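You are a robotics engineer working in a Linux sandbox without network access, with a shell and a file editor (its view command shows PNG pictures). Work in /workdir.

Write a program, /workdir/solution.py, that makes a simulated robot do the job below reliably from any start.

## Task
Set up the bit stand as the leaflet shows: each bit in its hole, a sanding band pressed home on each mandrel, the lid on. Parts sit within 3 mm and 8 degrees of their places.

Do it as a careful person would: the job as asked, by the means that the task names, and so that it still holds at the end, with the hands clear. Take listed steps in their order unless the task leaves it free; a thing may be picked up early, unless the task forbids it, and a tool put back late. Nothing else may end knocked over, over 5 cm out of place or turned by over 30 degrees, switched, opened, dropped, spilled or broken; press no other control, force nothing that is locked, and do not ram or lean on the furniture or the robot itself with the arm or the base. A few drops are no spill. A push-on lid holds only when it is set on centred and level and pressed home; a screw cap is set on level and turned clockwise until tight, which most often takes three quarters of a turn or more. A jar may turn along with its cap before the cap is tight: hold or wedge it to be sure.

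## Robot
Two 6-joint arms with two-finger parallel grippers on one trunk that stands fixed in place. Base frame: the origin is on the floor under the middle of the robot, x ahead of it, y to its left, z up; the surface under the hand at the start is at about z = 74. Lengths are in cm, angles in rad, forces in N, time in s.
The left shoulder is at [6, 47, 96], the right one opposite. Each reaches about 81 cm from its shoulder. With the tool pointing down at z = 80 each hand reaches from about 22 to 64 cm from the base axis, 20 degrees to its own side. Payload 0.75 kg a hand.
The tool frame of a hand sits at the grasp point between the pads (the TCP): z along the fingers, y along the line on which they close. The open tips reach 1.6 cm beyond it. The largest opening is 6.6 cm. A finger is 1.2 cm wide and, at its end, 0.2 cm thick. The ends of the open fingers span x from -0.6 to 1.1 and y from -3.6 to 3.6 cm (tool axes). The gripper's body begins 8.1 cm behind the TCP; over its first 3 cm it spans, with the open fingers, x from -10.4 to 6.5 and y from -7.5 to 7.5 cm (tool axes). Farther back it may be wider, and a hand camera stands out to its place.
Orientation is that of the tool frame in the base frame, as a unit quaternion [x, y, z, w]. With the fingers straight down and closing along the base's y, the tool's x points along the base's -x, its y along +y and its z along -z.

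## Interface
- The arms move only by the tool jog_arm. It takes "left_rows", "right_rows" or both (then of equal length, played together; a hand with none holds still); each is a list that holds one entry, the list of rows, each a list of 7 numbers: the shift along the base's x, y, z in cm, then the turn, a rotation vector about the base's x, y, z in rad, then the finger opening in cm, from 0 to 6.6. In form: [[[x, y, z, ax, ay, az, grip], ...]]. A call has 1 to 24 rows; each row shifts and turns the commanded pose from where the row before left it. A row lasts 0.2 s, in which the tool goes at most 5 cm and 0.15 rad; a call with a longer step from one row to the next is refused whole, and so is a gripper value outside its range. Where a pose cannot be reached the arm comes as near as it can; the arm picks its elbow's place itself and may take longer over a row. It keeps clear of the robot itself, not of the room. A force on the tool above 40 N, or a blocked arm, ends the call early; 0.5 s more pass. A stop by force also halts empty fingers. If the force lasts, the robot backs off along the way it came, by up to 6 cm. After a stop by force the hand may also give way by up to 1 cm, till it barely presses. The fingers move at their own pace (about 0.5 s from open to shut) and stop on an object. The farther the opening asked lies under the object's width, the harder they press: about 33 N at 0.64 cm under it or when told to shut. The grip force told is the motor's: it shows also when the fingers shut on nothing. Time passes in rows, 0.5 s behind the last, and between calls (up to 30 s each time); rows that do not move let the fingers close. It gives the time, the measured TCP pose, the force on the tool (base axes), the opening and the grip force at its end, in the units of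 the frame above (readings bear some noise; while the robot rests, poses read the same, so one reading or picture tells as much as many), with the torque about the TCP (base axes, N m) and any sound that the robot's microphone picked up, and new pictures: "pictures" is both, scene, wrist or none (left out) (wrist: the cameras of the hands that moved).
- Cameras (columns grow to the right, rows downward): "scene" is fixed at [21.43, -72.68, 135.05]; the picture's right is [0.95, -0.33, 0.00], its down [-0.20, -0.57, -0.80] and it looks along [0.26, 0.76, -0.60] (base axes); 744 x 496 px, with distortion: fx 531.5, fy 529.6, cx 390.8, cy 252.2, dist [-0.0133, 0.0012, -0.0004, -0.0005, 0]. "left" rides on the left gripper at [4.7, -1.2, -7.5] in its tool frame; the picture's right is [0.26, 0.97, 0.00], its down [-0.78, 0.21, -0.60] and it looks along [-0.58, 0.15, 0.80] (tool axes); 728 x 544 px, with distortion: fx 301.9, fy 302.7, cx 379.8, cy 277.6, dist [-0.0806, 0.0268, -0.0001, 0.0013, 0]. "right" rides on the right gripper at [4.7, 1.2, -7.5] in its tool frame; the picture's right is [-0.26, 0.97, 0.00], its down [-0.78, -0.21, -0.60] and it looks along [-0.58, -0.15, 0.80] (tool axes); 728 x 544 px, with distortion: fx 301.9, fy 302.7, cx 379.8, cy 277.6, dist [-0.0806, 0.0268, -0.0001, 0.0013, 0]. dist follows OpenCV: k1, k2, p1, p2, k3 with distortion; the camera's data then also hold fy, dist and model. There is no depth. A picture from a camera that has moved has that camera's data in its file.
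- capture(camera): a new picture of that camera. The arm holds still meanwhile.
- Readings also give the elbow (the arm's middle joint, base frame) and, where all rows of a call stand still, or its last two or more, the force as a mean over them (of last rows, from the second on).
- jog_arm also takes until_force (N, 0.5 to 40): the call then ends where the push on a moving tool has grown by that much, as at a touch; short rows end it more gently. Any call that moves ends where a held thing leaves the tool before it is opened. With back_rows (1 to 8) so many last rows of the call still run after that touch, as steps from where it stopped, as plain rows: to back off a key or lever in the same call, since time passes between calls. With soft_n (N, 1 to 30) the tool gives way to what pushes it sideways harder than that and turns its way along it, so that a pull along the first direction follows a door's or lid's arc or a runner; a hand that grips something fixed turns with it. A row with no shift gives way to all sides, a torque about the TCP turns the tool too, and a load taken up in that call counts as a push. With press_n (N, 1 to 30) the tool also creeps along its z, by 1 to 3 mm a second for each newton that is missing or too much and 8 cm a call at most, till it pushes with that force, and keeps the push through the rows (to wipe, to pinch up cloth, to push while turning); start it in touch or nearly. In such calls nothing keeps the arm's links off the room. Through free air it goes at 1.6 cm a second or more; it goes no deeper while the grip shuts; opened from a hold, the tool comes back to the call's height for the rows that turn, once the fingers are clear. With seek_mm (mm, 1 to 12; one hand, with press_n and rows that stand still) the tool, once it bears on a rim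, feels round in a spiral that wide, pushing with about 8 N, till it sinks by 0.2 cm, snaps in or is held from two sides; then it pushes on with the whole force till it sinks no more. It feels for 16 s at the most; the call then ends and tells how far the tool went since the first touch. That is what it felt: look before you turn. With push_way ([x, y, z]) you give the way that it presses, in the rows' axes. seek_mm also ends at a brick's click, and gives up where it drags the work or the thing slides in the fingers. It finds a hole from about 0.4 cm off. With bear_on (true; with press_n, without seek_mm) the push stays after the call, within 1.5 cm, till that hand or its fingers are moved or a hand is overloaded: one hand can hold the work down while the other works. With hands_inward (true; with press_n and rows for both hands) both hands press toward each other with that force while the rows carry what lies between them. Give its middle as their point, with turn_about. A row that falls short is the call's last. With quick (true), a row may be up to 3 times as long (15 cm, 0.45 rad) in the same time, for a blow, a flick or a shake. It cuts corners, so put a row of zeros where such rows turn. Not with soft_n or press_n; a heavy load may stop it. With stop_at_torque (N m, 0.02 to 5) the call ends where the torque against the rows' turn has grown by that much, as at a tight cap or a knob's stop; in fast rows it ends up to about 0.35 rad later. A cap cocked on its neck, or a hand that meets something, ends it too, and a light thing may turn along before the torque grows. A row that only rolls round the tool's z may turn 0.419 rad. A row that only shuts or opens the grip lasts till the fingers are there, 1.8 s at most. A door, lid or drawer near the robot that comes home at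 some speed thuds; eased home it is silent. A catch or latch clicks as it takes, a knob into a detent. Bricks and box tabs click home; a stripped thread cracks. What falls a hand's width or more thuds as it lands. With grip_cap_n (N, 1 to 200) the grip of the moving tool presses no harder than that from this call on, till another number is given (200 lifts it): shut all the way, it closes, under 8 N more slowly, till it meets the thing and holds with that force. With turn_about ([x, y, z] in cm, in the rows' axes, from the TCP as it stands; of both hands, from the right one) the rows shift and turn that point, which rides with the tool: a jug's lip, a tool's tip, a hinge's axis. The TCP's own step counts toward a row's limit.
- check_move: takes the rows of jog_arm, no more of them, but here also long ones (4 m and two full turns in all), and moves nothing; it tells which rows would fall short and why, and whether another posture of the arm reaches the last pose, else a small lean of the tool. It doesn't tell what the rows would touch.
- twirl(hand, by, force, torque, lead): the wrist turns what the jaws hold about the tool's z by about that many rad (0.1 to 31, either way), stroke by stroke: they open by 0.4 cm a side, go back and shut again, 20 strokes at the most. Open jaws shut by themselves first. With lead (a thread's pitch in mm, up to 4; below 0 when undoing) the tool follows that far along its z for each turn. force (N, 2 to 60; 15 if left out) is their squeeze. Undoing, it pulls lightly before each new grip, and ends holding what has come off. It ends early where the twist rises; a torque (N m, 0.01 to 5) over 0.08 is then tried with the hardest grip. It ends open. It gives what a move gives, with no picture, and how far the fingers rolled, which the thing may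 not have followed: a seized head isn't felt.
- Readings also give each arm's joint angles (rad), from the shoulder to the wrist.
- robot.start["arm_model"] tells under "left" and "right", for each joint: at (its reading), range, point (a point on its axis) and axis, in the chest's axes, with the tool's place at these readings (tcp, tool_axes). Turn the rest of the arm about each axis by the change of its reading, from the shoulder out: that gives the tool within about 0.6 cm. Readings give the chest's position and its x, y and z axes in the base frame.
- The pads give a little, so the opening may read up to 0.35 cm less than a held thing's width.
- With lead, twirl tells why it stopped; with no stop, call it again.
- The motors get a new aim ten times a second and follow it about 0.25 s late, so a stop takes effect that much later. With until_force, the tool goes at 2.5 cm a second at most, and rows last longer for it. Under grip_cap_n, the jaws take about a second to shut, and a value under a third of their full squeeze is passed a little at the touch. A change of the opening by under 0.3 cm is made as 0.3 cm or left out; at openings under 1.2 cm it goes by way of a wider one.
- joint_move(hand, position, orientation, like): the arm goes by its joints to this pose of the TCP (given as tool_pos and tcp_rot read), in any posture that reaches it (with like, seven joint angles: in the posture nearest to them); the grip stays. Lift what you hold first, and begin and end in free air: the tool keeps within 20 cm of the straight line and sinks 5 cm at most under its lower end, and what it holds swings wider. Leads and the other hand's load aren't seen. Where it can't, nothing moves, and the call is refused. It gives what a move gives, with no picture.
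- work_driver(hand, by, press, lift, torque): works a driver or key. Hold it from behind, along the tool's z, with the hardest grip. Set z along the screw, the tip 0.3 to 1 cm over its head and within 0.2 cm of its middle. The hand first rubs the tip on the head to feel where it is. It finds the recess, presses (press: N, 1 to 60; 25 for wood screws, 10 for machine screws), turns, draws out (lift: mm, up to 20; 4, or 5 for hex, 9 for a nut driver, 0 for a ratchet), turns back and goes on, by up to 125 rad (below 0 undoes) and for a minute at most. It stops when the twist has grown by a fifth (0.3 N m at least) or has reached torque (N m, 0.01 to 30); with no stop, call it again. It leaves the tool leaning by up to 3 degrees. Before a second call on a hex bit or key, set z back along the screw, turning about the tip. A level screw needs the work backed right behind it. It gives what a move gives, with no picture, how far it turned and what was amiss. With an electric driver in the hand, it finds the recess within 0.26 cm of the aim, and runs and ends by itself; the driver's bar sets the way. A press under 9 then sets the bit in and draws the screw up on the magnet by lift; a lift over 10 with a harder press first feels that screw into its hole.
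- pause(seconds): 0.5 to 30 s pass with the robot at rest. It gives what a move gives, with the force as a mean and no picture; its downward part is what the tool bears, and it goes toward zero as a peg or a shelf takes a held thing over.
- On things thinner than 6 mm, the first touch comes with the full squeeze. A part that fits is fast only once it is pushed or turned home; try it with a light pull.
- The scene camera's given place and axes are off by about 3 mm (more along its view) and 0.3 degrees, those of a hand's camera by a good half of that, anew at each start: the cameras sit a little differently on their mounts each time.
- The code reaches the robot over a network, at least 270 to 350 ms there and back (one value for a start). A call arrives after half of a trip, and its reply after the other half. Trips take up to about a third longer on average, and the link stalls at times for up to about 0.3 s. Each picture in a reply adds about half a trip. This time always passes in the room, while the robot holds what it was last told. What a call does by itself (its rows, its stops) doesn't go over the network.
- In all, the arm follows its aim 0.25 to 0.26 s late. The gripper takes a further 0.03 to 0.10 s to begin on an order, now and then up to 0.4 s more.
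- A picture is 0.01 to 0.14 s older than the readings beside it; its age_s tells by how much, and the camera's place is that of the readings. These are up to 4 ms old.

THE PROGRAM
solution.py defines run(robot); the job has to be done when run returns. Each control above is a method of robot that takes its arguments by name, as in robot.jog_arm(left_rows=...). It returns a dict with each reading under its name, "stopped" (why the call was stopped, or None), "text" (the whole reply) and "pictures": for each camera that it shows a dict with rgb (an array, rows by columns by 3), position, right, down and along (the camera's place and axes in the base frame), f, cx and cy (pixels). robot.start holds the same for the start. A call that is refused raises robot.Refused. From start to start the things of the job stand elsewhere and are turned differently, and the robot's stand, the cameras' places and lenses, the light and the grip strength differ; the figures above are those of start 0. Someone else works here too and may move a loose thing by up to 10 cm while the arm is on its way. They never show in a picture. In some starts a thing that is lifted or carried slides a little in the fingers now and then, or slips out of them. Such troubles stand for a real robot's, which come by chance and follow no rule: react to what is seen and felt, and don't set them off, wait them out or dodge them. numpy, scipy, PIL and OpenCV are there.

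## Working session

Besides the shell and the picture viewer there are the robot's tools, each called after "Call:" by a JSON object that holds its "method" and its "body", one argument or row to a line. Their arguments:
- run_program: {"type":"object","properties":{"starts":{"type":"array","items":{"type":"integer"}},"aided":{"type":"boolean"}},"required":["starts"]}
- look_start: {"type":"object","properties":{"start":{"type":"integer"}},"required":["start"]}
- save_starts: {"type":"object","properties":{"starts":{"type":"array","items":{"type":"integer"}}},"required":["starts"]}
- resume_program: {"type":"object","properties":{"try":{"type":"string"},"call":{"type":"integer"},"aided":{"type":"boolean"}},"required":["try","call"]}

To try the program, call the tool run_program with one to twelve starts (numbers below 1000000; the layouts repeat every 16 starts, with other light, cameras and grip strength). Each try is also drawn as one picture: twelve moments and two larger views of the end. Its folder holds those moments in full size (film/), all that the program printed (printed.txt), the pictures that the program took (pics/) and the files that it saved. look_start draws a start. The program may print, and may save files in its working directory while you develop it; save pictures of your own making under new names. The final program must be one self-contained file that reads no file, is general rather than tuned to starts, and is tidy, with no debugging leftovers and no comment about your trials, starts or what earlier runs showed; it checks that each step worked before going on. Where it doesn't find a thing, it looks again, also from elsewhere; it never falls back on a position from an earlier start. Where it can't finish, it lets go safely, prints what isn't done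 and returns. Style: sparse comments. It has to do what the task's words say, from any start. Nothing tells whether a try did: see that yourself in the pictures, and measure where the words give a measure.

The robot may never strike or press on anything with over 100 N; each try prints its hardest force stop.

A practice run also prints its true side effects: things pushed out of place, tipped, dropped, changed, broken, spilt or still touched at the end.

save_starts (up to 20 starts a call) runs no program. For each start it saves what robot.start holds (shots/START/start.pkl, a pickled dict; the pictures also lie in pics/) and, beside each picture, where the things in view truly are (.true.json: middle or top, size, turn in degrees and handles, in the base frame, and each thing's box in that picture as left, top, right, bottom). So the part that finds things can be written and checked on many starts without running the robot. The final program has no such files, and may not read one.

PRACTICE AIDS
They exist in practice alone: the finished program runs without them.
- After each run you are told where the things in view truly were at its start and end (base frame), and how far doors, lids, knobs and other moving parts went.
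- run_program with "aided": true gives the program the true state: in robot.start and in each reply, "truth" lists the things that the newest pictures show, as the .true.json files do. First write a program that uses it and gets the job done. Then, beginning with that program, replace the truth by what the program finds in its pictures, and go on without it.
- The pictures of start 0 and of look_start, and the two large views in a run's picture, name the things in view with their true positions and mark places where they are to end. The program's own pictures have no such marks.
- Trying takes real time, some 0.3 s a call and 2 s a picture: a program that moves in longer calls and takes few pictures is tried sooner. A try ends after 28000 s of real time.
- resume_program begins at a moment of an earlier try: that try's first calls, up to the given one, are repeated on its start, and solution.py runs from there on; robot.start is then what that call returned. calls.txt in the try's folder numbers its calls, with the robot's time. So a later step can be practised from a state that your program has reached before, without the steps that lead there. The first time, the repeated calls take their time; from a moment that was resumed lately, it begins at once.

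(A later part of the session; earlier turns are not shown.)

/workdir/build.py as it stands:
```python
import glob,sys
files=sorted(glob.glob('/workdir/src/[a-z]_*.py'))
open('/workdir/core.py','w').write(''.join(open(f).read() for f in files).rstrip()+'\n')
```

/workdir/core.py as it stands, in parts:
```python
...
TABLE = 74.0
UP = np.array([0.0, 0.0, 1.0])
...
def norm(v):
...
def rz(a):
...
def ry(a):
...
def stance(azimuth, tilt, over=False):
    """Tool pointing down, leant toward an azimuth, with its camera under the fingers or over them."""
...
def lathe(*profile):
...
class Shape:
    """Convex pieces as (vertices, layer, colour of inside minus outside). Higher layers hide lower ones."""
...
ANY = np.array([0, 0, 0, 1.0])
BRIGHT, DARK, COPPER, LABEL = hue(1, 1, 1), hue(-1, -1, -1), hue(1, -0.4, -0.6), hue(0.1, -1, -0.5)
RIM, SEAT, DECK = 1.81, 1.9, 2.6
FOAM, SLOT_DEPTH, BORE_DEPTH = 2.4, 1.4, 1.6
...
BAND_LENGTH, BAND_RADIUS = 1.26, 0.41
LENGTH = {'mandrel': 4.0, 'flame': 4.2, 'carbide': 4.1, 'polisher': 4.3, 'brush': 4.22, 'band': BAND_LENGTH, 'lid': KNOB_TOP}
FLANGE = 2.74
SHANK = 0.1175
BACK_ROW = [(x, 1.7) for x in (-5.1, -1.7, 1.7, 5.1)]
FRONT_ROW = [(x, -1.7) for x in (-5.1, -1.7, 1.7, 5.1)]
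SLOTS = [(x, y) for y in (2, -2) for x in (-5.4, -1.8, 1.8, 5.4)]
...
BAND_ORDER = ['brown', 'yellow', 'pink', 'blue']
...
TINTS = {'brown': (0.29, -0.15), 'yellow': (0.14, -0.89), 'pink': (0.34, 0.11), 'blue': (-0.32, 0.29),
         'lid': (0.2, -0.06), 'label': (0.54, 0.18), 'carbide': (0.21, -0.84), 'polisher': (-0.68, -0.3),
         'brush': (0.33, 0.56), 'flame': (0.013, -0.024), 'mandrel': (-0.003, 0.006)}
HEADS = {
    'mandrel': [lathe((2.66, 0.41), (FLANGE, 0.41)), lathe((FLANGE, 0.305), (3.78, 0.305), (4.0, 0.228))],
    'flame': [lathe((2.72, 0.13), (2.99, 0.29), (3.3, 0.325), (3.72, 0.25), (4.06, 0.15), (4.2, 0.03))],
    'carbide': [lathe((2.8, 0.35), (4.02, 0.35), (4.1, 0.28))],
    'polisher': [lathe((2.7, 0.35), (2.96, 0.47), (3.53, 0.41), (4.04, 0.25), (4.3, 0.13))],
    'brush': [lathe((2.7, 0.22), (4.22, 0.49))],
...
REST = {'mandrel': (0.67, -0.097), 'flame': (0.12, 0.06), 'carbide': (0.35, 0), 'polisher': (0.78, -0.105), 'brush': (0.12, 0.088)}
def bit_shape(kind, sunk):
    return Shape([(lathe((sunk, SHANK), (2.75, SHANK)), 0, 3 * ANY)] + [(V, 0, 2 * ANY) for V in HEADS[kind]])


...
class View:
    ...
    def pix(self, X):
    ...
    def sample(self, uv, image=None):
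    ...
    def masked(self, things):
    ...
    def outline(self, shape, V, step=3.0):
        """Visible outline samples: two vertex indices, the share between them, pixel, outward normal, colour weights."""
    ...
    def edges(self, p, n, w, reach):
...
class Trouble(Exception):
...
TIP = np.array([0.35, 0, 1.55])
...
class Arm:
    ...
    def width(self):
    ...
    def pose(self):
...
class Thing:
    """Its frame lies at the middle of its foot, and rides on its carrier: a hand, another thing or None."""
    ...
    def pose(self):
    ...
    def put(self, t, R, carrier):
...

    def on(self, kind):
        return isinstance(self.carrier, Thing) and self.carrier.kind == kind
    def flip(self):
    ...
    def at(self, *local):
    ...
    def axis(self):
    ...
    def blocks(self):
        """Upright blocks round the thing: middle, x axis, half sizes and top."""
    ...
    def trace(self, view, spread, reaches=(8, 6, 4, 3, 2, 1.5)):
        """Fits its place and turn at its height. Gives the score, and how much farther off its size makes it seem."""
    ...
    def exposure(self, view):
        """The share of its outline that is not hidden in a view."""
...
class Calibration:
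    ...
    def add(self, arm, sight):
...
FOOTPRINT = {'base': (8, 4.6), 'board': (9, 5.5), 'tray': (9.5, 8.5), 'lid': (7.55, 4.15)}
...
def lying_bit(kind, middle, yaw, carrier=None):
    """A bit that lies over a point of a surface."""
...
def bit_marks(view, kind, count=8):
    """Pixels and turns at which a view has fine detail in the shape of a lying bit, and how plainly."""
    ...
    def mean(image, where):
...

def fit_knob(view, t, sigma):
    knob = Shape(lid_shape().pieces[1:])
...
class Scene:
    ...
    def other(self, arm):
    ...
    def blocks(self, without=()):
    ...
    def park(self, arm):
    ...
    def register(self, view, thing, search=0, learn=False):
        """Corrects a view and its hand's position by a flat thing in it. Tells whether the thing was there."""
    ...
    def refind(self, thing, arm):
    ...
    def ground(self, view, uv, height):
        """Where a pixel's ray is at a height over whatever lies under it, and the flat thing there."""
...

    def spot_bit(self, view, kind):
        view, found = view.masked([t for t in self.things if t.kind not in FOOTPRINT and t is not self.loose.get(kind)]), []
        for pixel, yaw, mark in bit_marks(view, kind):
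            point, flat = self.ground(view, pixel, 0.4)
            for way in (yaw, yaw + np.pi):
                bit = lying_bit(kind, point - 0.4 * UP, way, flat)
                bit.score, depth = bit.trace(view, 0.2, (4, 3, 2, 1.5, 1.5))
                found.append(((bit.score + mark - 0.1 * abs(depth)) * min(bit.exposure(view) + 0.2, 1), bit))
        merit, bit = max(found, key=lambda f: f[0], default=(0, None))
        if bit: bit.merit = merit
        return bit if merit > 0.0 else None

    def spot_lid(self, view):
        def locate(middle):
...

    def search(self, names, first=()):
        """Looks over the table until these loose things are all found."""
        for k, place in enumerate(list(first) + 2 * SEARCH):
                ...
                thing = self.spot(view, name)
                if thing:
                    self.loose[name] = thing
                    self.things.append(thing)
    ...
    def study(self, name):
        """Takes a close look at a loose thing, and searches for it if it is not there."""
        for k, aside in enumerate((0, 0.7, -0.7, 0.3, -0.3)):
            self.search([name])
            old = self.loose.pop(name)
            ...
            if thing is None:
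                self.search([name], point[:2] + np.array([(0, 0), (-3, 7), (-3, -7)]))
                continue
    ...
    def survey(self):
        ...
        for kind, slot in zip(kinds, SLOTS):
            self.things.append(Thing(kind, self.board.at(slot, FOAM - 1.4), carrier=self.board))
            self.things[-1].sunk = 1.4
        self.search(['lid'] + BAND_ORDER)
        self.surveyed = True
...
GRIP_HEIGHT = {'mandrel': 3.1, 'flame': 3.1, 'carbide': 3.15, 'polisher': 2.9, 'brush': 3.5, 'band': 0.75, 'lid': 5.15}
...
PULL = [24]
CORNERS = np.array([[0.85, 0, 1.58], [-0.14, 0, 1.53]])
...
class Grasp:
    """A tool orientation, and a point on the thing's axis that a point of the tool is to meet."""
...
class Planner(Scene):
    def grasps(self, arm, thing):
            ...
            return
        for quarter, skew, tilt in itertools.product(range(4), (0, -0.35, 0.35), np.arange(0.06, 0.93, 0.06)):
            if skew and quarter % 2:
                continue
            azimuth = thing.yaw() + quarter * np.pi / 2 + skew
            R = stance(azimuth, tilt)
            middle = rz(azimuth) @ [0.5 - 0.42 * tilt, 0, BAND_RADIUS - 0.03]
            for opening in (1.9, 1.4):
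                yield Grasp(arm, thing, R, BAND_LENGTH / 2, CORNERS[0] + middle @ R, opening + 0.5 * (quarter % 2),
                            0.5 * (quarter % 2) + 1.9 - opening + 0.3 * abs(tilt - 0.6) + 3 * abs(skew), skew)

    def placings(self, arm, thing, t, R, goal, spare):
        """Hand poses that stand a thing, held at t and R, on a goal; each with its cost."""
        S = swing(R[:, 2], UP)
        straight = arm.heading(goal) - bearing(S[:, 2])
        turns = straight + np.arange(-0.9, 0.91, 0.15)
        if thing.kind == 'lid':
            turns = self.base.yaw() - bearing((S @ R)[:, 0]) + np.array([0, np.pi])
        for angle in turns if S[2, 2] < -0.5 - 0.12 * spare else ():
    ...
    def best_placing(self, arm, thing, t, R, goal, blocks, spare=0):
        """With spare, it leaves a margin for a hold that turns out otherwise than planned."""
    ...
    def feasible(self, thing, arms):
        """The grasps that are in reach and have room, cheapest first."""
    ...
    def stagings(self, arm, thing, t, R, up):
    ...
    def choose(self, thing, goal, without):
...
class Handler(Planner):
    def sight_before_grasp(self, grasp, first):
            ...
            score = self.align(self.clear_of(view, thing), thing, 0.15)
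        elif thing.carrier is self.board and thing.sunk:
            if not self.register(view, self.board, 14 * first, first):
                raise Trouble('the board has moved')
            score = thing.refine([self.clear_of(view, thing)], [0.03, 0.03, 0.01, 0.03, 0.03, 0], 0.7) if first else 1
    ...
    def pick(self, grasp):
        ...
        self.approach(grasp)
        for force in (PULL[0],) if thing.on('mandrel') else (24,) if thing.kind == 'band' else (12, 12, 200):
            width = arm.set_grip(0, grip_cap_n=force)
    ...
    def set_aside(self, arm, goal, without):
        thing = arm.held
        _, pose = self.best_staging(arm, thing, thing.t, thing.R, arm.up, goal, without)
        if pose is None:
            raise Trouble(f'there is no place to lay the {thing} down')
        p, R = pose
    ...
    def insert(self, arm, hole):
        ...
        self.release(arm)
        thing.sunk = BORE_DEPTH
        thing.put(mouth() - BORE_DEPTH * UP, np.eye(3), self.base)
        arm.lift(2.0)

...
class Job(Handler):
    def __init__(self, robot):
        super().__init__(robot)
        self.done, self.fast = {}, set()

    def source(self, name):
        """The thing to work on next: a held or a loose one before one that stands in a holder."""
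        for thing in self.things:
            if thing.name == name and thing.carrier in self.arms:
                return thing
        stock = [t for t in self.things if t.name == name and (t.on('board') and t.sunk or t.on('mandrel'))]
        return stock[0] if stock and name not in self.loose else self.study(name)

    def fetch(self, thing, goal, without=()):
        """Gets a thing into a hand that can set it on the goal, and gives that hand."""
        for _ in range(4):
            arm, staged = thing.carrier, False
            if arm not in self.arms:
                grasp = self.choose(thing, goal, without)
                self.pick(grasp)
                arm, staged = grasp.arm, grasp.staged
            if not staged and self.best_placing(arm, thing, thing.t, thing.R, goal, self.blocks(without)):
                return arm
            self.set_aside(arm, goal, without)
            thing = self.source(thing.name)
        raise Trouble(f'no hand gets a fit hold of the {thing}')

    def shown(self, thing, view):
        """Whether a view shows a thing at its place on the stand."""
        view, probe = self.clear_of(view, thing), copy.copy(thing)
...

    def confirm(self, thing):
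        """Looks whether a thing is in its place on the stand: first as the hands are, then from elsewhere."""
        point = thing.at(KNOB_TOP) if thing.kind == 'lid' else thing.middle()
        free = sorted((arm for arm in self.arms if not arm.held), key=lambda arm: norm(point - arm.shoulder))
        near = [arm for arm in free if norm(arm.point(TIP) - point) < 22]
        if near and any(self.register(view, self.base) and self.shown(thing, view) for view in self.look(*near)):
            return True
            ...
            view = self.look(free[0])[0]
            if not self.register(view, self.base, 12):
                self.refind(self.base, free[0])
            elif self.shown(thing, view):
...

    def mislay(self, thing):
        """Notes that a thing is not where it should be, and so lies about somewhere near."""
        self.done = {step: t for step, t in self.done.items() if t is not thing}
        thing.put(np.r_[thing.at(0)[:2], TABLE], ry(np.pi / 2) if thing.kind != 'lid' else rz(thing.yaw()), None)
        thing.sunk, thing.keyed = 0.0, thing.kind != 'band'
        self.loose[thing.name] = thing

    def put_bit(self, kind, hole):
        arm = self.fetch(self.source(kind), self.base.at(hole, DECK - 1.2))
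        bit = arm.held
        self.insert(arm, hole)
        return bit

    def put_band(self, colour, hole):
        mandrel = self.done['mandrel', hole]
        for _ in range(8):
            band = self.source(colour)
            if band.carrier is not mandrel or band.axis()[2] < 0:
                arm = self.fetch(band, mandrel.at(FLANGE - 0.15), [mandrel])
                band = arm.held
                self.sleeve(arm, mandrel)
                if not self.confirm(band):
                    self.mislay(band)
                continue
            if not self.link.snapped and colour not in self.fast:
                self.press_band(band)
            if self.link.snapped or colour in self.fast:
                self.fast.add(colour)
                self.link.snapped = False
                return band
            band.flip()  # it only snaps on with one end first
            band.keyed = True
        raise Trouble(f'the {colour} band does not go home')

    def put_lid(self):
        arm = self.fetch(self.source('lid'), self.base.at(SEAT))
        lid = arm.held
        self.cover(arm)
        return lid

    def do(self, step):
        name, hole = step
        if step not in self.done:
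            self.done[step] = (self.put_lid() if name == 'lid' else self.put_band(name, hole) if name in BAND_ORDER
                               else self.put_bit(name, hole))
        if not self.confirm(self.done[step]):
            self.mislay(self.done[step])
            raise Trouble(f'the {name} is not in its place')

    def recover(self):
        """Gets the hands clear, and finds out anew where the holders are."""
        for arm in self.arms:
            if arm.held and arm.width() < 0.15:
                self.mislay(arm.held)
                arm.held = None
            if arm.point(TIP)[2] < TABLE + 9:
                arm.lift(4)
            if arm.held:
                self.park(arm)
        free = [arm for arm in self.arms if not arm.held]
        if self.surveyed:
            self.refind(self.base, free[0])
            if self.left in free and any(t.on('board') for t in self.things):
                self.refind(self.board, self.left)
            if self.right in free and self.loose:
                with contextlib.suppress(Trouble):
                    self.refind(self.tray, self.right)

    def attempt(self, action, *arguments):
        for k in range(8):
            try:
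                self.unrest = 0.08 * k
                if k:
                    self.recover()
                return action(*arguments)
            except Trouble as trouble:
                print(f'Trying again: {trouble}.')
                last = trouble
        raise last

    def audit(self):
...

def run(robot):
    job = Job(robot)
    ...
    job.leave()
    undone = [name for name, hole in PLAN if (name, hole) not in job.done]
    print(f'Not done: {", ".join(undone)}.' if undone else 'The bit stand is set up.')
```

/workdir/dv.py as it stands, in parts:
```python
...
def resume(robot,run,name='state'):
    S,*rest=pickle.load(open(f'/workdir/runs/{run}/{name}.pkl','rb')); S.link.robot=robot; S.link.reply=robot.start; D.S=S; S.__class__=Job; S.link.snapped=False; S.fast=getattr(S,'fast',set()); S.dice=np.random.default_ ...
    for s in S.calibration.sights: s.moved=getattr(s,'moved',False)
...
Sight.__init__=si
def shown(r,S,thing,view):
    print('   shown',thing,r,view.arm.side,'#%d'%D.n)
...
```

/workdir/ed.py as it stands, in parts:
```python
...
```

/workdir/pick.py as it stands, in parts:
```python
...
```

View /workdir/v/a.png

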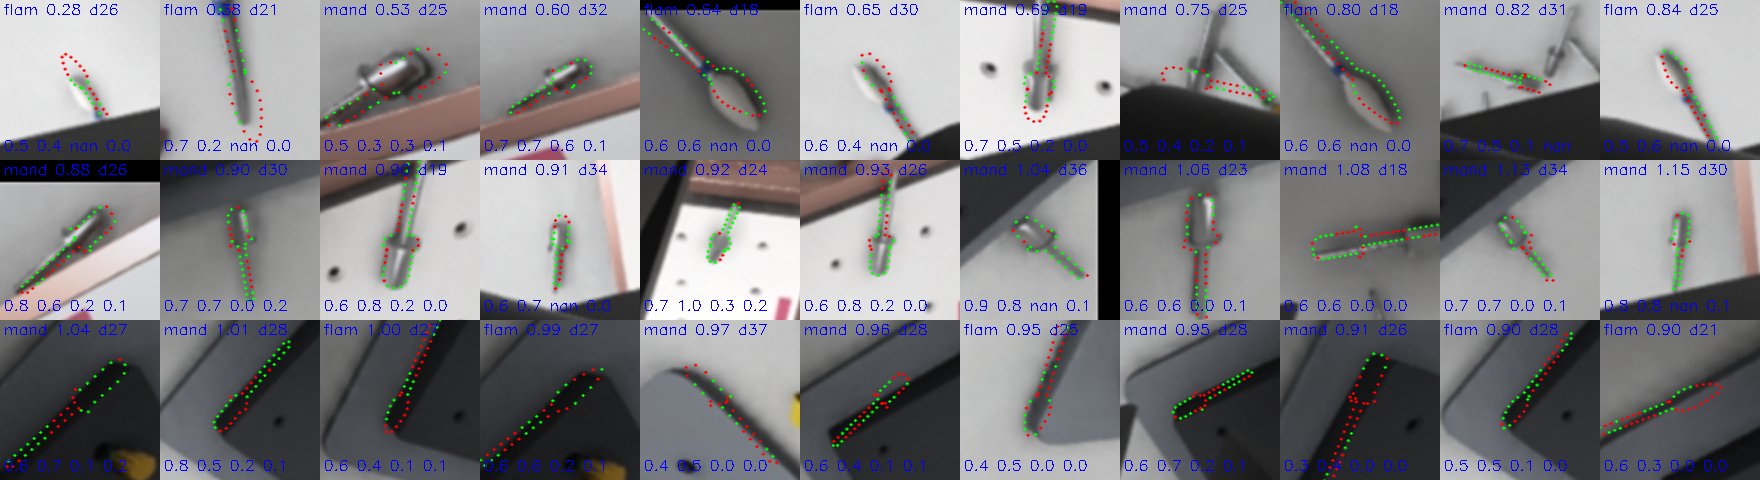

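```bash
cd /workdir && cat > e3.py <<'E'
from ed import *
sub('b',('''    return Shape([(lathe((sunk, SHANK), (2.75, SHANK)), 0, 3 * ANY)] + [(V, 0, 2 * ANY) for V in HEADS[kind]])''',
'''    head = BRIGHT + 1.6 * ANY if kind == 'flame' else 2 * ANY
    return Shape([(lathe((sunk, SHANK), (2.75, SHANK)), 0, 3 * ANY)] + [(V, 0, head) for V in HEADS[kind]])'''))
sub('f',('''def fit_knob(''','''def mere_line(view, bit):
    """How much a supposed bit looks like something else: a line that goes on past its ends, or a dark strip."""
    (t, R), shares = bit.pose(), []
    for start in (-1.8, LENGTH[bit.kind] + 0.4):
        rod = Shape([(lathe((start, SHANK), (start + 1.4, SHANK)), 0, 2 * ANY)])
        _, _, _, p, n, w = view.outline(rod, rod.V @ R.T + t, 1.5)
        shift, plain = view.edges(p, n, w, 1.5) if len(p) > 7 else (0, 0.3)
        shares.append(np.mean(plain * (np.abs(shift) < 1)))
    head = view.sample(view.pix(lathe((3.0, 0.15), (3.6, 0.15)) @ R.T + t)).mean(1)
    dark = norm(np.array(TINTS[bit.kind])) < 0.1 and np.percentile(head, 85) < 0.55 * np.percentile(view.rgb[::8, ::8], 70)
    return max(shares) + 0.5 * dark


def fit_knob('''))
between('g','    def spot_bit(','    def spot_lid','''    def spot_bit(self, view, kind):
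        view, found = view.masked([t for t in self.things if t.kind not in FOOTPRINT and t is not self.loose.get(kind)]), []
        for pixel, yaw, mark in bit_marks(view, kind):
            point, flat = self.ground(view, pixel, 0.4)
            for way in (yaw, yaw + np.pi):
                bit = lying_bit(kind, point - 0.4 * UP, way, flat)
                score, depth = bit.trace(view, 0.2, (4, 3, 2, 1.5, 1.5))
                bit.score = (score + mark - 0.1 * abs(depth)) * min(bit.exposure(view) + 0.2, 1) - mere_line(view, bit) - 0.2
                found.append(bit)
        return max((bit for bit in found if bit.score > 0.55), key=lambda bit: bit.score, default=None)

''')
sub('g',
('''            self.things.append(Thing(kind, self.board.at(slot, FOAM - 1.4), carrier=self.board))
            self.things[-1].sunk = 1.4
''','''            self.things.append(Thing(kind, UP))
            self.things[-1].plant(self.board, slot)
'''),
('''    def search(self, names, first=()):
        """Looks over the table until these loose things are all found."""''',
'''    def search(self, names, first=(), barren=()):
        """Looks over the table until these loose things are all found, though not at the barren points."""'''),
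('''                if thing:
                    self.loose[name]''','''                if thing and all(norm(thing.middle() - point) > 2 for point in barren):
                    self.loose[name]'''),
('''        for k, aside in enumerate((0, 0.7, -0.7, 0.3, -0.3)):
            self.search([name])''','''        barren = []
        for k, aside in enumerate((0, 0.7, -0.7, 0.3, -0.3)):
            self.search([name])'''),
('''                self.search([name], point[:2] + np.array([(0, 0), (-3, 7), (-3, -7)]))''',
'''                barren += [point] * (k > 0 and name in HEADS)
                self.search([name], point[:2] + np.array([(0, 0), (-3, 7), (-3, -7), (-9, 0), (5, 0)]), barren)'''),
)
sub('e',('''    def on(self, kind):''','''    def plant(self, holder, hole):
        """Stands a bit in a hole of the board or the base."""
        top, self.sunk = (DECK, BORE_DEPTH) if holder.kind == 'base' else (FOAM, SLOT_DEPTH)
        self.put(holder.at(hole, top - self.sunk), np.eye(3), holder)

    def on(self, kind):'''))
between('h','        for quarter, skew, tilt in itertools','    def placings','''        for quarter, skew, tilt in itertools.product(range(4), (0, -0.35, 0.35), np.arange(0.06, 0.93, 0.06)):
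            endwise = quarter % 2
            if skew and (endwise or not thing.colour):
                continue
            if thing.colour:
                height, level = BAND_LENGTH / 2, BAND_RADIUS
            else:
                height = LENGTH[thing.kind] / 2 if endwise else GRIP_HEIGHT[thing.kind] + 0.2
                level = REST[thing.kind][0] + REST[thing.kind][1] * height
            azimuth = thing.yaw() + quarter * np.pi / 2 + skew
            R = stance(azimuth, tilt)
            middle = rz(azimuth) @ [0.5 - 0.42 * tilt, 0, level - 0.03]
            for opening in (1.9, 1.4):
                yield Grasp(arm, thing, R, height, CORNERS[0] + middle @ R, opening + (LENGTH[thing.kind] - 0.76) * endwise,
                            (0.5 if thing.colour else 1.5) * endwise + 1.9 - opening + 0.3 * abs(tilt - 0.6) + 3 * abs(skew), skew)

''')
sub('h',
('''        elif thing.carrier is self.board and thing.sunk:
            if not self.register(view, self.board, 14 * first, first):
                raise Trouble('the board has moved')''','''        elif thing.sunk:
            if not self.register(view, thing.carrier, 14 * first, first):
                raise Trouble(f'the {thing.carrier} has moved')'''),
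('''(24,) if thing.kind == 'band' else (12, 12, 200):''','''(24,) if thing.colour else (10, 10) if grasp.opening > 4 else (12, 12, 200):'''),
('''        thing.sunk = BORE_DEPTH
        thing.put(mouth() - BORE_DEPTH * UP, np.eye(3), self.base)
''','''        thing.plant(self.base, hole)
'''),
('''        _, pose = self.best_staging(arm, thing, thing.t, thing.R, arm.up, goal, without)
        if pose is None:
''','''        pose = (self.best_staging(arm, thing, thing.t, thing.R, arm.up, goal, without)[1]
                or next(self.stagings(arm, thing, thing.t, thing.R, arm.up), ())[:2])
        if not pose:
'''),
)
between('i','    def source(','    def shown','''    def source(self, name):
        """The thing to work on next: a held or a loose one before one that stands in a holder."""
        free = [t for t in self.things if t.name == name and t not in self.done.values()]
        for thing in free:
            if thing.carrier in self.arms:
                return thing
        stock = sorted((t for t in free if t.sunk or t.on('mandrel')), key=lambda t: t.on('board'))
        return stock[0] if stock and name not in self.loose else self.study(name)

    def fetch(self, thing, goal, without=()):
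        """Gets a thing into a hand that can set it on the goal, and gives that hand."""
        for _ in range(4):
            arm, staged = thing.carrier, False
            if arm not in self.arms:
                grasp = self.choose(thing, goal, without)
                self.pick(grasp)
                arm, staged = grasp.arm, grasp.staged
            if not staged and self.best_placing(arm, thing, thing.t, thing.R, goal, self.blocks(without)):
                return arm
            self.set_aside(arm, goal, without)
            thing = self.source(thing.name)
        raise Trouble(f'no hand gets a fit hold of the {thing}')

''')
between('i','    def mislay(','    def put_lid','''    def mislay(self, thing):
        """Notes that a thing is not where it should be, and so lies about somewhere near."""
        self.done = {step: t for step, t in self.done.items() if t is not thing}
        thing.put(np.r_[thing.at(0)[:2], TABLE], ry(np.pi / 2) if thing.kind != 'lid' else rz(thing.yaw()), None)
        thing.sunk, thing.keyed = 0.0, thing.kind != 'band'
        self.loose[thing.name] = thing

    def expect(self, thing):
        if not self.confirm(thing):
            self.mislay(thing)
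            raise Trouble(f'the {thing} is not in its place')

    def find_standing(self, bit):
        """Looks whether a loose bit has dropped into an empty hole near it."""
        for holder, holes in ((self.base, BACK_ROW + FRONT_ROW), (self.board, SLOTS)):
            holes = [hole for hole in holes if norm(holder.at(hole, 0) - bit.at(0)) < 2.5
                     and not any(t.sunk and norm((t.at(0) - holder.at(hole, 0))[:2]) < 1 for t in self.things)]
            for hole in holes:
                lying = copy.copy(bit)
                bit.plant(holder, hole)
                if self.confirm(bit, holder):
                    del self.loose[bit.name]
                    return
                vars(bit).update(vars(lying))

    def put_bit(self, kind, hole):
        bit = self.source(kind)
        if not (bit.sunk and norm(bit.at(bit.sunk) - self.base.at(hole, DECK)) < 1):
            arm = self.fetch(bit, self.base.at(hole, DECK - 1.2))
            bit = arm.held
            self.insert(arm, hole)
        return bit

    def put_band(self, colour, hole):
        mandrel = self.done['mandrel', hole]
        for _ in range(8):
            band = self.source(colour)
            if band.carrier is not mandrel or band.axis()[2] < 0:
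                arm = self.fetch(band, mandrel.at(FLANGE - 0.15), [mandrel])
                band = arm.held
                self.expect(mandrel)
                self.sleeve(arm, mandrel)
                if not self.confirm(band):
                    self.mislay(band)
                continue
            if not self.link.snapped and colour not in self.fast:
                self.press_band(band)
            if self.link.snapped or colour in self.fast:
                self.fast.add(colour)
                self.link.snapped = False
                return band
            band.flip()  # it only snaps on with one end first
            band.keyed = True
        raise Trouble(f'the {colour} band does not go home')

''')
between('i','    def do(self, step)','def run(robot)','''    def do(self, step):
        name, hole = step
        for arm in self.arms:
            if arm.held and arm.held.name != name:
                self.set_aside(arm, self.base.at(DECK + 1), [])
        self.done[step] = (self.put_lid() if name == 'lid' else self.put_band(name, hole) if name in BAND_ORDER
                           else self.put_bit(name, hole))

    def advance(self):
        """Checks the last step's result, or all of them before the lid goes on, and does the next step."""
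        step = next((step for step in PLAN if step not in self.done), None)
        if step == PLAN[-1]:
            self.checked -= {t for t in self.done.values() if t.kind != 'mandrel'}
        for thing in self.done.values():
            if thing not in self.checked:
                self.expect(thing)
                self.checked.add(thing)
        if step:
            self.do(step)
            self.checked.discard(self.done[step])
        return step

    def recover(self):
        """Gets the hands clear, and finds out anew where the holders are."""
        for arm in self.arms:
            if arm.held and arm.width() < 0.15:
                self.mislay(arm.held)
                arm.held = None
            if arm.point(TIP)[2] < TABLE + 9:
                arm.lift(4)
            if arm.held:
                self.park(arm)
        free = [arm for arm in self.arms if not arm.held]
        if self.surveyed:
            self.refind(self.base, free[0])
            if self.left in free and any(t.on('board') or t.kind in HEADS and not t.sunk for t in self.things):
                self.refind(self.board, self.left)
            if self.right in free and self.loose:
                with contextlib.suppress(Trouble):
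                    self.refind(self.tray, self.right)
            for bit in [t for t in self.loose.values() if t.kind in HEADS]:
                self.find_standing(bit)

    def attempt(self, action):
        for k in range(8):
            try:
                self.unrest = 0.08 * k
                if k:
                    self.recover()
                return action()
            except Trouble as trouble:
                print(f'Trying again: {trouble}.')
                last = trouble
        raise last

    def work(self):
        self.attempt(self.calibrate)
        self.attempt(self.survey)
        for _ in range(len(PLAN) + 8):
            if not self.attempt(self.advance):
                return

    def leave(self):
        """Sets down what is still held, and takes the hands away."""
        for arm in self.arms:
            with contextlib.suppress(Trouble):
                if arm.point(TIP)[2] < TABLE + 9:
                    arm.lift(4)
                if arm.held and arm.width() > 0.15:
                    self.set_aside(arm, self.base.at(DECK), [])
        for arm in self.arms:
            with contextlib.suppress(Trouble):
                self.park(arm)


''')
sub('i',
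('self.done, self.fast = {}, set()','self.done, self.checked, self.fast = {}, set(), set()'),
('''    def confirm(self, thing):
        """Looks whether a thing is in its place on the stand: first as the hands are, then from elsewhere."""
''','''    def confirm(self, thing, holder=None):
        """Looks whether a thing is in its place on the stand or another holder: first as the hands are, then from elsewhere."""
        holder = holder or self.base
'''),
('any(self.register(view, self.base) and','any(self.register(view, holder) and'),
('''            if not self.register(view, self.base, 12):
                self.refind(self.base, free[0])''','''            if not self.register(view, holder, 12):
                self.refind(holder, free[0])'''),
('''if (name, hole) not in job.done]''','''if job.done.get((name, hole)) not in job.checked]'''),
)
sub('dv.py',("S.dice=np.random.default_rng(0); S.unrest=0.0","S.dice=np.random.default_rng(0); S.unrest=0.0; S.checked=getattr(S,'checked',set(S.done.values()))"))
E
python e3.py; python build.py; python -c "import core"; sed -i 's/b.merit/(b.score+.2)/g' t70.py; ls runs/048_start2/*.pkl runs/048_start5/*.pkl runs/048_start8/*.pkl | tr '\n' ' '; grep -n "=====" runs/048_start{5,8}/out.txt | cut -c1-80 | head -30; cat rr.py
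```

```text
runs/048_start2/case119.pkl runs/048_start2/case140.pkl runs/048_start2/case142.pkl runs/048_start2/case143.pkl runs/048_start2/case180.pkl runs/048_start2/case181.pkl runs/048_start2/case66.pkl runs/048_start2/case68.pkl runs/048_start2/case89.pkl runs/048_start2/case91.pkl runs/048_start2/log.pkl runs/048_start2/s00.pkl runs/048_start2/s01.pkl runs/048_start2/s02.pkl runs/048_start2/s03.pkl runs/048_start2/s04.pkl runs/048_start2/s05.pkl runs/048_start2/s06.pkl runs/048_start2/s07.pkl runs/048_start2/s08.pkl runs/048_start2/s09.pkl runs/048_start2/s10.pkl runs/048_start2/s11.pkl runs/048_start2/s12.pkl runs/048_start5/case163.pkl runs/048_start5/case166.pkl runs/048_start5/case168.pkl runs/048_start5/case173.pkl runs/048_start5/log.pkl runs/048_start5/s00.pkl runs/048_start5/s01.pkl runs/048_start5/s02.pkl runs/048_start5/s03.pkl runs/048_start5/s04.pkl runs/048_start5/s05.pkl runs/048_start8/log.pkl runs/048_start8/s00.pkl runs/048_start8/s01.pkl runs/048_start8/s02.pkl runs/048_start8/s03.pkl runs/048_start8/s04.pkl runs/048_start8/s05.pkl runs/048_start8/s06.pkl runs/048_start5/out.txt:9:===== mandrel call 82 t 278 real 102 cpu 7
runs/048_start5/out.txt:29:===== mandrel call 154 t 374 real 147 cpu 9
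runs/048_start5/out.txt:58:===== mandrel call 288 t 542 real 228 cpu 11
runs/048_start5/out.txt:93:===== mandrel call 454 t 756 real 329 cpu 16
runs/048_start5/out.txt:113:===== brown call 529 t 858 real 374 cpu 18
runs/048_start5/out.txt:151:===== yellow call 653 t 1051 real 451 cpu 21
runs/048_start5/out.txt:376:===== yellow call 1410 t 2207 real 946 cpu 40
runs/048_start5/out.txt:380:===== yellow call 1429 t 2251 real 961 cpu 42
runs/048_start5/out.txt:385:===== yellow call 1447 t 2293 real 975 cpu 44
runs/048_start5/out.txt:390:===== yellow call 1468 t 2345 real 993 cpu 47
runs/048_start5/out.txt:394:===== yellow call 1487 t 2391 real 1009 cpu 49
runs/048_start5/out.txt:398:===== yellow call 1504 t 2429 real 1024 cpu 51
runs/048_start5/out.txt:402:===== yellow call 1525 t 2480 real 1042 cpu 53
runs/048_start8/out.txt:9:===== mandrel call 83 t 301 real 105 cpu 6
runs/048_start8/out.txt:29:===== mandrel call 153 t 400 real 150 cpu 8
runs/048_start8/out.txt:49:===== mandrel call 225 t 499 real 196 cpu 10
runs/048_start8/out.txt:85:===== mandrel call 380 t 694 real 296 cpu 15
runs/048_start8/out.txt:154:===== brown call 680 t 1068 real 473 cpu 26
runs/048_start8/out.txt:241:===== yellow call 1001 t 1544 real 677 cpu 38
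runs/048_start8/out.txt:302:===== pink call 1194 t 1833 real 798 cpu 42
runs/048_start8/out.txt:598:===== pink call 1995 t 3067 real 1297 cpu 70
runs/048_start8/out.txt:916:===== pink call 2815 t 4255 real 1780 cpu 91
runs/048_start8/out.txt:1212:===== pink call 3564 t 5390 real 2233 cpu 111
runs/048_start8/out.txt:1489:===== pink call 4238 t 6414 real 2663 cpu 130
runs/048_start8/out.txt:1787:===== pink call 4968 t 7511 real 3128 cpu 148
runs/048_start8/out.txt:2077:===== pink call 5686 t 8600 real 3546 cpu 166
runs/048_start8/out.txt:2406:===== pink call 6496 t 9868 real 4041 cpu 204
"""replay helper: python rr.py run exp -> runs exp offline with hooks"""
from replay import *
import dv, io, contextlib
from dv import *
def go(run,exp,quiet=True):
    m=importlib.import_module(exp)
    with contextlib.redirect_stdout(io.StringIO() if quiet else sys.stdout):
        replay(run,m.run)
```

```bash
cd /workdir && cat > e4.py <<'E'
from ed import *
sub('i',('''        """Checks the last step's result, or all of them before the lid goes on, and does the next step."""
        step = next((step for step in PLAN if step not in self.done), None)
        if step == PLAN[-1]:
            self.checked -= {t for t in self.done.values() if t.kind != 'mandrel'}
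        for thing''','''        """Checks the last step's result, or all of them before the lid goes on, and does the next step."""
        step = next((step for step in PLAN if step not in self.done), None)
        for thing'''),
('''            self.checked.discard(self.done[step])
''','''            self.checked.discard(self.done[step])
            if len(self.done) == len(PLAN) - 1:
                self.checked -= {t for t in self.done.values() if t.kind != 'mandrel'}
'''))
E
python e4.py; python build.py
cat >> dv.py <<'E'
def risen(r,S,m,w,h,band):
    T=[x for x in D.truth if 'mandrel' in x['name'] and 'sanding band for' not in x['name'] and x['size'][2]>3 and norm(np.array(x['centre'][:2])-m.at(2)[:2])<1.3]
    print('  RISEN',r,'h %.2f'%h,'true',[round(x['centre'][2]-77,2) for x in T],'pull',core.PULL[0],'w',S.other(w).width())
wrapm(Handler,'has_risen',risen)
class Cap(BaseException): pass
def cap(r,link,**k):
    if len(link.robot.log)>D.cap: raise SystemError('call cap')
D.cap=4200
wrapm(Link,'jog',cap)
E
cat > exp22.py <<'E'
from dv import *
def run(robot):
    D.cap=1700
    S=Job(robot); D.S=S; S.attempt(S.calibrate); S.attempt(S.survey); n=0
    for colour,hole in list(zip(BAND_ORDER,BACK_ROW))[int(S.base.at(0)[0]*10)%3:]:
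        S.link.snapped=False
        S.attempt(lambda:S.do(('mandrel',hole))); m=S.done['mandrel',hole]; goal=m.at(FLANGE-.15)
        def on():
            b=S.source(colour)
            if b.carrier is not m:
                arm=S.fetch(b,goal,[m]); b=arm.held; S.sleeve(arm,m)
            return b
        b=S.attempt(on)
        while not S.link.snapped:
            n+=1; core.PULL[0]=(24,5)[n%2]; S.unrest=.15
            b.keyed=True
            if b.axis()[2]>0: b.flip()
            try:
                g=next(S.feasible(b,S.arms))[1]; print('  grasp',g.arm.side,'tilt %.2f'%np.arccos(-g.R()[2,2])); S.pick(g)
            except Trouble as e: print('trouble',e); S.recover(); continue
            b.flip(); g.arm.taken=b.t,b.R
            if not S.confirm(m): print('MANDREL GONE'); S.set_aside(g.arm,goal,[]); break
            b=S.attempt(on)
            if n>=12: return
E
echo "def exp(s): return 'exp22'" > pick.py; python - <<'E'
import json,glob
print([ (x['name'],x['size']) for x in json.load(open(sorted(glob.glob('/workdir/shots/1/**/*scene*.true.json',recursive=True))[0]))][:30] if glob.glob('/workdir/shots/1/**/*scene*.true.json',recursive=True) else '')
E
```

```text
Traceback (most recent call last):
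  File "<stdin>", line 2, in <module>
TypeError: string indices must be integers, not 'str'
```

Call:
{"method": "run_program", "body": {
  "starts": [5,8,9,11,12,13],
  "aided": true
}}

```text
start 5: the program ran to its end; ended at 2402 s after 1544 calls; force stops 0; side effects: none; picture: runs/049_start5/film.png
truly, at the start (base frame, cm): bit stand base middle [48.2, 2.4, 75.3], turned -34.0 degrees; ceramic flame bit middle [52.9, 24.8, 77.1], turned -81.0 degrees; carbide barrel bit middle [47.7, 31.3, 77.0], turned -81.0 degrees; silicone polisher bit middle [49.5, 20.7, 77.2], turned -81.0 degrees; nylon brush bit middle [52.2, 28.4, 77.1], turned -81.0 degrees; band mandrel middle [48.3, 27.7, 77.0], turned -81.0 degrees; band mandrel middle [48.9, 24.2, 77.0], turned -81.0 degrees; band mandrel middle [51.7, 31.9, 77.0], turned -81.0 degrees; band mandrel middle [53.5, 21.3, 77.0], turned -81.0 degrees; bit stand lid middle [52.7, -32.0, 77.7], turned -97.0 degrees; brown sanding band middle [35.3, -10.2, 74.4], turned 22.0 degrees; yellow sanding band middle [52.7, -19.7, 75.2], turned 103.0 degrees; pink sanding band middle [42.8, -21.1, 75.2], turned -142.0 degrees; blue sanding band middle [48.8, -11.1, 74.4], turned 46.0 degrees; bit board middle [50.6, 26.3, 75.2], turned -81.0 degrees; band board middle [48.8, -27.6, 74.6], turned -85.0 degrees
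truly, at the end (base frame, cm): bit stand base middle [48.1, 2.3, 75.3], turned -35.0 degrees; ceramic flame bit middle [52.8, 24.8, 77.1], turned -81.0 degrees; carbide barrel bit middle [47.7, 31.3, 77.0], turned -81.0 degrees; silicone polisher bit middle [49.5, 20.6, 77.1], turned -81.0 degrees; band mandrel middle [48.3, 27.7, 77.0], turned -81.0 degrees; band mandrel middle [50.5, 2.8, 77.0], turned -72.0 degrees; band mandrel middle [53.4, 21.3, 77.0], turned -81.0 degrees; bit stand lid middle [52.7, -32.0, 77.7], turned -97.0 degrees; brown sanding band middle [35.3, -10.2, 74.4], turned 22.0 degrees; yellow sanding band middle [52.7, -19.7, 75.2], turned 103.0 degrees; pink sanding band middle [50.5, 2.8, 78.5], turned -141.0 degrees; blue sanding band middle [48.8, -11.1, 74.4], turned 46.0 degrees; bit board middle [50.6, 26.3, 75.2], turned -81.0 degrees; bit stand leaflet middle [74.4, 1.3, 87.3], turned -79.0 degrees; band board middle [48.8, -27.6, 74.6], turned -85.0 degrees

start 8: the program ran to its end; ended at 1960 s after 1203 calls; force stops 0; side effects: none; picture: runs/049_start8/film.png
truly, at the start (base frame, cm): bit stand base middle [51.9, 15.9, 75.3], turned 145.0 degrees; ceramic flame bit middle [55.0, 34.8, 77.1], turned -96.0 degrees; silicone polisher bit middle [50.6, 31.7, 77.2], turned -96.0 degrees; nylon brush bit middle [55.4, 38.4, 77.1], turned -96.0 degrees; band mandrel middle [51.4, 38.8, 77.0], turned -96.0 degrees; band mandrel middle [51.1, 35.2, 77.0], turned -96.0 degrees; band mandrel middle [55.8, 42.0, 77.0], turned -96.0 degrees; band mandrel middle [54.7, 31.2, 77.0], turned -96.0 degrees; bit stand lid middle [54.1, -13.8, 77.7], turned 72.0 degrees; brown sanding band middle [55.3,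 4.1, 74.4], turned 74.0 degrees; yellow sanding band middle [43.3, -1.4, 74.4], turned 123.0 degrees; pink sanding band middle [46.0, -19.2, 75.2], turned -109.0 degrees; blue sanding band middle [49.8, 0.1, 74.4], turned -86.0 degrees; band board middle [51.0, -16.8, 74.6], turned -90.0 degrees; bit board middle [53.2, 36.8, 75.2], turned -96.0 degrees
truly, at the end (base frame, cm): bit stand base middle [51.9, 15.9, 75.3], turned 145.0 degrees; silicone polisher bit middle [50.5, 31.7, 77.1], turned -96.0 degrees; nylon brush bit middle [55.2, 38.5, 77.1], turned -97.0 degrees; band mandrel middle [51.3, 38.9, 77.0], turned -96.0 degrees; band mandrel middle [55.1, 11.6, 77.0], turned -98.0 degrees; band mandrel middle [55.7, 42.0, 77.0], turned -97.0 degrees; band mandrel middle [54.5, 31.3, 77.0], turned -96.0 degrees; bit stand lid middle [54.1, -13.8, 77.7], turned 72.0 degrees; brown sanding band middle [55.1, 11.5, 78.3], turned 40.0 degrees; yellow sanding band middle [43.3, -1.4, 74.4], turned 123.0 degrees; pink sanding band middle [46.0, -19.2, 75.2], turned -109.0 degrees; blue sanding band middle [49.8, 0.1, 74.4], turned -86.0 degrees; bit stand leaflet middle [76.2, 13.6, 87.3], turned -88.0 degrees; bit board middle [53.1, 36.8, 75.2], turned -96.0 degrees; band board middle [51.0, -16.8, 74.6], turned -90.0 degrees

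start 9: the program ran to its end; ended at 2529 s after 1700 calls; force stops 0; side effects: fb band1 is still touched; picture: runs/049_start9/film.png
truly, at the start (base frame, cm): bit stand base middle [51.7, 1.0, 75.3], turned -164.0 degrees; ceramic flame bit middle [52.8, 24.9, 77.1], turned -92.0 degrees; carbide barrel bit middle [49.0, 32.2, 77.0], turned -92.0 degrees; silicone polisher bit middle [48.6, 21.5, 77.2], turned -92.0 degrees; nylon brush bit middle [52.8, 28.5, 77.1], turned -92.0 degrees; band mandrel middle [48.9, 28.6, 77.0], turned -92.0 degrees; band mandrel middle [48.8, 25.0, 77.0], turned -92.0 degrees; band mandrel middle [53.0, 32.1, 77.0], turned -92.0 degrees; band mandrel middle [52.7, 21.3, 77.0], turned -92.0 degrees; bit stand lid middle [53.6, -27.5, 77.7], turned -89.0 degrees; brown sanding band middle [60.0, -14.3, 74.4], turned 28.0 degrees; yellow sanding band middle [40.6, 16.8, 74.4], turned 99.0 degrees; pink sanding band middle [63.4, -33.1, 74.4], turned 139.0 degrees; blue sanding band middle [55.2, -8.6, 74.4], turned 145.0 degrees; band board middle [50.6, -27.5, 74.6], turned -89.0 degrees; bit board middle [50.8, 26.8, 75.2], turned -92.0 degrees
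truly, at the end (base frame, cm): bit stand base middle [51.6, 1.1, 75.3], turned -164.0 degrees; carbide barrel bit middle [49.0, 32.2, 77.0], turned -92.0 degrees; silicone polisher bit middle [48.7, 21.4, 77.1], turned -92.0 degrees; band mandrel middle [48.9, 28.6, 77.0], turned -92.0 degrees; band mandrel middle [53.7, -0.1, 77.0], turned -68.0 degrees; band mandrel middle [52.7, 21.3, 77.0], turned -92.0 degrees; bit stand lid middle [53.6, -27.5, 77.7], turned -89.0 degrees; brown sanding band middle [60.0, -14.3, 74.4], turned 28.0 degrees; yellow sanding band middle [53.8, 0.2, 79.6], turned 14.0 degrees; pink sanding band middle [63.4, -33.1, 74.4], turned 139.0 degrees; blue sanding band middle [55.2, -8.6, 74.4], turned 145.0 degrees; bit stand leaflet middle [75.5, 3.7, 87.3], turned -92.0 degrees; bit board middle [50.8, 26.8, 75.2], turned -92.0 degrees; band board middle [50.6, -27.5, 74.6], turned -89.0 degrees

start 11: the program ran to its end; ended at 3883 s after 1700 calls; force stops 0; side effects: none; picture: runs/049_start11/film.png
truly, at the start (base frame, cm): bit stand base middle [46.8, 11.3, 75.3], turned -92.0 degrees; ceramic flame bit middle [53.0, 29.8, 77.1], turned -81.0 degrees; carbide barrel bit middle [47.9, 36.3, 77.0], turned -81.0 degrees; silicone polisher bit middle [49.6, 25.6, 77.2], turned -81.0 degrees; nylon brush bit middle [52.4, 33.4, 77.1], turned -81.0 degrees; band mandrel middle [48.5, 32.7, 77.0], turned -81.0 degrees; band mandrel middle [49.1, 29.2, 77.0], turned -81.0 degrees; band mandrel middle [51.9, 36.9, 77.0], turned -81.0 degrees; band mandrel middle [53.6, 26.2, 77.0], turned -81.0 degrees; bit stand lid middle [53.2, -27.9, 77.7], turned 77.0 degrees; brown sanding band middle [50.3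, -6.4, 74.4], turned -155.0 degrees; yellow sanding band middle [55.5, 13.3, 74.4], turned 96.0 degrees; pink sanding band middle [46.9, -6.3, 74.4], turned -55.0 degrees; blue sanding band middle [45.5, -12.9, 74.4], turned -23.0 degrees; bit board middle [50.8, 31.2, 75.2], turned -81.0 degrees; band board middle [48.7, -26.3, 74.6], turned -89.0 degrees
truly, at the end (base frame, cm): bit stand base middle [46.8, 11.4, 75.3], turned -92.0 degrees; ceramic flame bit middle [53.1, 29.8, 77.1], turned -81.0 degrees; carbide barrel bit middle [48.0, 36.2, 77.0], turned -81.0 degrees; silicone polisher bit middle [49.7, 25.6, 77.1], turned -81.0 degrees; nylon brush bit middle [52.5, 33.4, 77.1], turned -81.0 degrees; band mandrel middle [48.6, 32.7, 77.0], turned -81.0 degrees; band mandrel middle [48.5, 13.0, 77.0], turned -96.0 degrees; band mandrel middle [51.9, 36.9, 77.0], turned -81.0 degrees; band mandrel middle [53.7, 26.2, 77.0], turned -81.0 degrees; bit stand lid middle [53.2, -27.9, 77.7], turned 77.0 degrees; brown sanding band middle [50.3, -6.4, 74.4], turned -155.0 degrees; yellow sanding band middle [47.6, 13.5, 77.0], turned -129.0 degrees; pink sanding band middle [46.9, -6.3, 74.4], turned -55.0 degrees; blue sanding band middle [45.5, -12.9, 74.4], turned -23.0 degrees; bit board middle [50.8, 31.2, 75.2], turned -81.0 degrees; bit stand leaflet middle [74.1, 9.7, 87.3], turned -97.0 degrees

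start 12: the program ran to its end; ended at 1859 s after 1213 calls; force stops 0; side effects: none; picture: runs/049_start12/film.png
truly, at the start (base frame, cm): bit stand base middle [51.1, 0.0, 75.3], turned -96.0 degrees; ceramic flame bit middle [51.6, 30.1, 77.1], turned -87.0 degrees; carbide barrel bit middle [47.3, 37.1, 77.0], turned -87.0 degrees; silicone polisher bit middle [47.8, 26.3, 77.2], turned -87.0 degrees; nylon brush bit middle [51.4, 33.7, 77.1], turned -87.0 degrees; band mandrel middle [47.5, 33.5, 77.0], turned -87.0 degrees; band mandrel middle [47.6, 29.9, 77.0], turned -87.0 degrees; band mandrel middle [51.3, 37.3, 77.0], turned -87.0 degrees; band mandrel middle [51.8, 26.5, 77.0], turned -87.0 degrees; bit stand lid middle [55.5, -25.7, 77.7], turned 165.0 degrees; brown sanding band middle [59.7, -4.6, 74.4], turned -137.0 degrees; yellow sanding band middle [54.1, 14.9, 74.4], turned -15.0 degrees; pink sanding band middle [34.8, -31.0, 74.4], turned 125.0 degrees; blue sanding band middle [30.9, -37.9, 74.4], turned -155.0 degrees; bit board middle [49.6, 31.8, 75.2], turned -87.0 degrees; band board middle [51.0, -21.8, 74.6], turned -90.0 degrees
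truly, at the end (base frame, cm): bit stand base middle [51.1, 0.0, 75.3], turned -96.0 degrees; ceramic flame bit middle [51.6, 30.1, 77.1], turned -87.0 degrees; carbide barrel bit middle [47.3, 37.1, 77.0], turned -87.0 degrees; silicone polisher bit middle [47.8, 26.3, 77.1], turned -87.0 degrees; nylon brush bit middle [51.4, 33.7, 77.1], turned -87.0 degrees; band mandrel middle [47.5, 33.5, 77.0], turned -87.0 degrees; band mandrel middle [52.7, -1.8, 77.0], turned -69.0 degrees; band mandrel middle [51.3, 37.3, 77.0], turned -87.0 degrees; band mandrel middle [51.8, 26.5, 77.0], turned -87.0 degrees; bit stand lid middle [55.5, -25.7, 77.7], turned 165.0 degrees; brown sanding band middle [59.7, -4.6, 74.4], turned -137.0 degrees; yellow sanding band middle [54.1, 14.9, 74.4], turned -15.0 degrees; pink sanding band middle [52.7, -1.8, 78.3], turned 121.0 degrees; blue sanding band middle [30.9, -37.9, 74.4], turned -155.0 degrees; band board middle [51.0, -21.8, 74.6], turned -90.0 degrees; bit stand leaflet middle [76.3, 1.5, 87.3], turned -93.0 degrees

start 13: the program ran to its end; ended at 2092 s after 1300 calls; force stops 0; side effects: none; picture: runs/049_start13/film.png
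truly, at the start (base frame, cm): bit stand base middle [48.9, 5.2, 75.3], turned 37.0 degrees; ceramic flame bit middle [54.2, 25.0, 77.1], turned -86.0 degrees; silicone polisher bit middle [50.4, 21.1, 77.2], turned -86.0 degrees; nylon brush bit middle [53.8, 28.6, 77.1], turned -86.0 degrees; band mandrel middle [49.9, 28.3, 77.0], turned -86.0 degrees; band mandrel middle [50.2, 24.7, 77.0], turned -86.0 degrees; band mandrel middle [53.6, 32.2, 77.0], turned -86.0 degrees; band mandrel middle [54.5, 21.4, 77.0], turned -86.0 degrees; bit stand lid middle [55.2, -33.1, 77.7], turned 103.0 degrees; brown sanding band middle [50.2, -7.3, 74.4], turned 3.0 degrees; yellow sanding band middle [33.1, -17.6, 74.4], turned 8.0 degrees; pink sanding band middle [60.4, -8.5, 74.4], turned 17.0 degrees; blue sanding band middle [36.5, -36.0, 74.4], turned -180.0 degrees; bit board middle [52.0, 26.6, 75.2], turned -86.0 degrees; band board middle [52.7, -27.9, 74.6], turned -94.0 degrees
truly, at the end (base frame, cm): bit stand base middle [48.9, 5.2, 75.3], turned 37.0 degrees; silicone polisher bit middle [50.5, 21.1, 77.1], turned -86.0 degrees; nylon brush bit middle [53.9, 28.7, 77.1], turned -86.0 degrees; band mandrel middle [49.2, 7.6, 77.0], turned -105.0 degrees; band mandrel middle [53.6, 32.2, 77.0], turned -86.0 degrees; band mandrel middle [54.5, 21.4, 77.0], turned -86.0 degrees; bit stand lid middle [55.2, -33.1, 77.7], turned 103.0 degrees; brown sanding band middle [50.2, -7.3, 74.4], turned 3.0 degrees; yellow sanding band middle [33.1, -17.6, 74.4], turned 8.0 degrees; pink sanding band middle [49.2, 7.6, 78.5], turned 61.0 degrees; blue sanding band middle [36.5, -36.0, 74.4], turned -180.0 degrees; bit board middle [52.1, 26.7, 75.2], turned -86.0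 degrees; bit stand leaflet middle [75.1, 4.3, 87.3], turned -84.0 degrees; band board middle [52.7, -27.9, 74.6], turned -94.0 degrees
```

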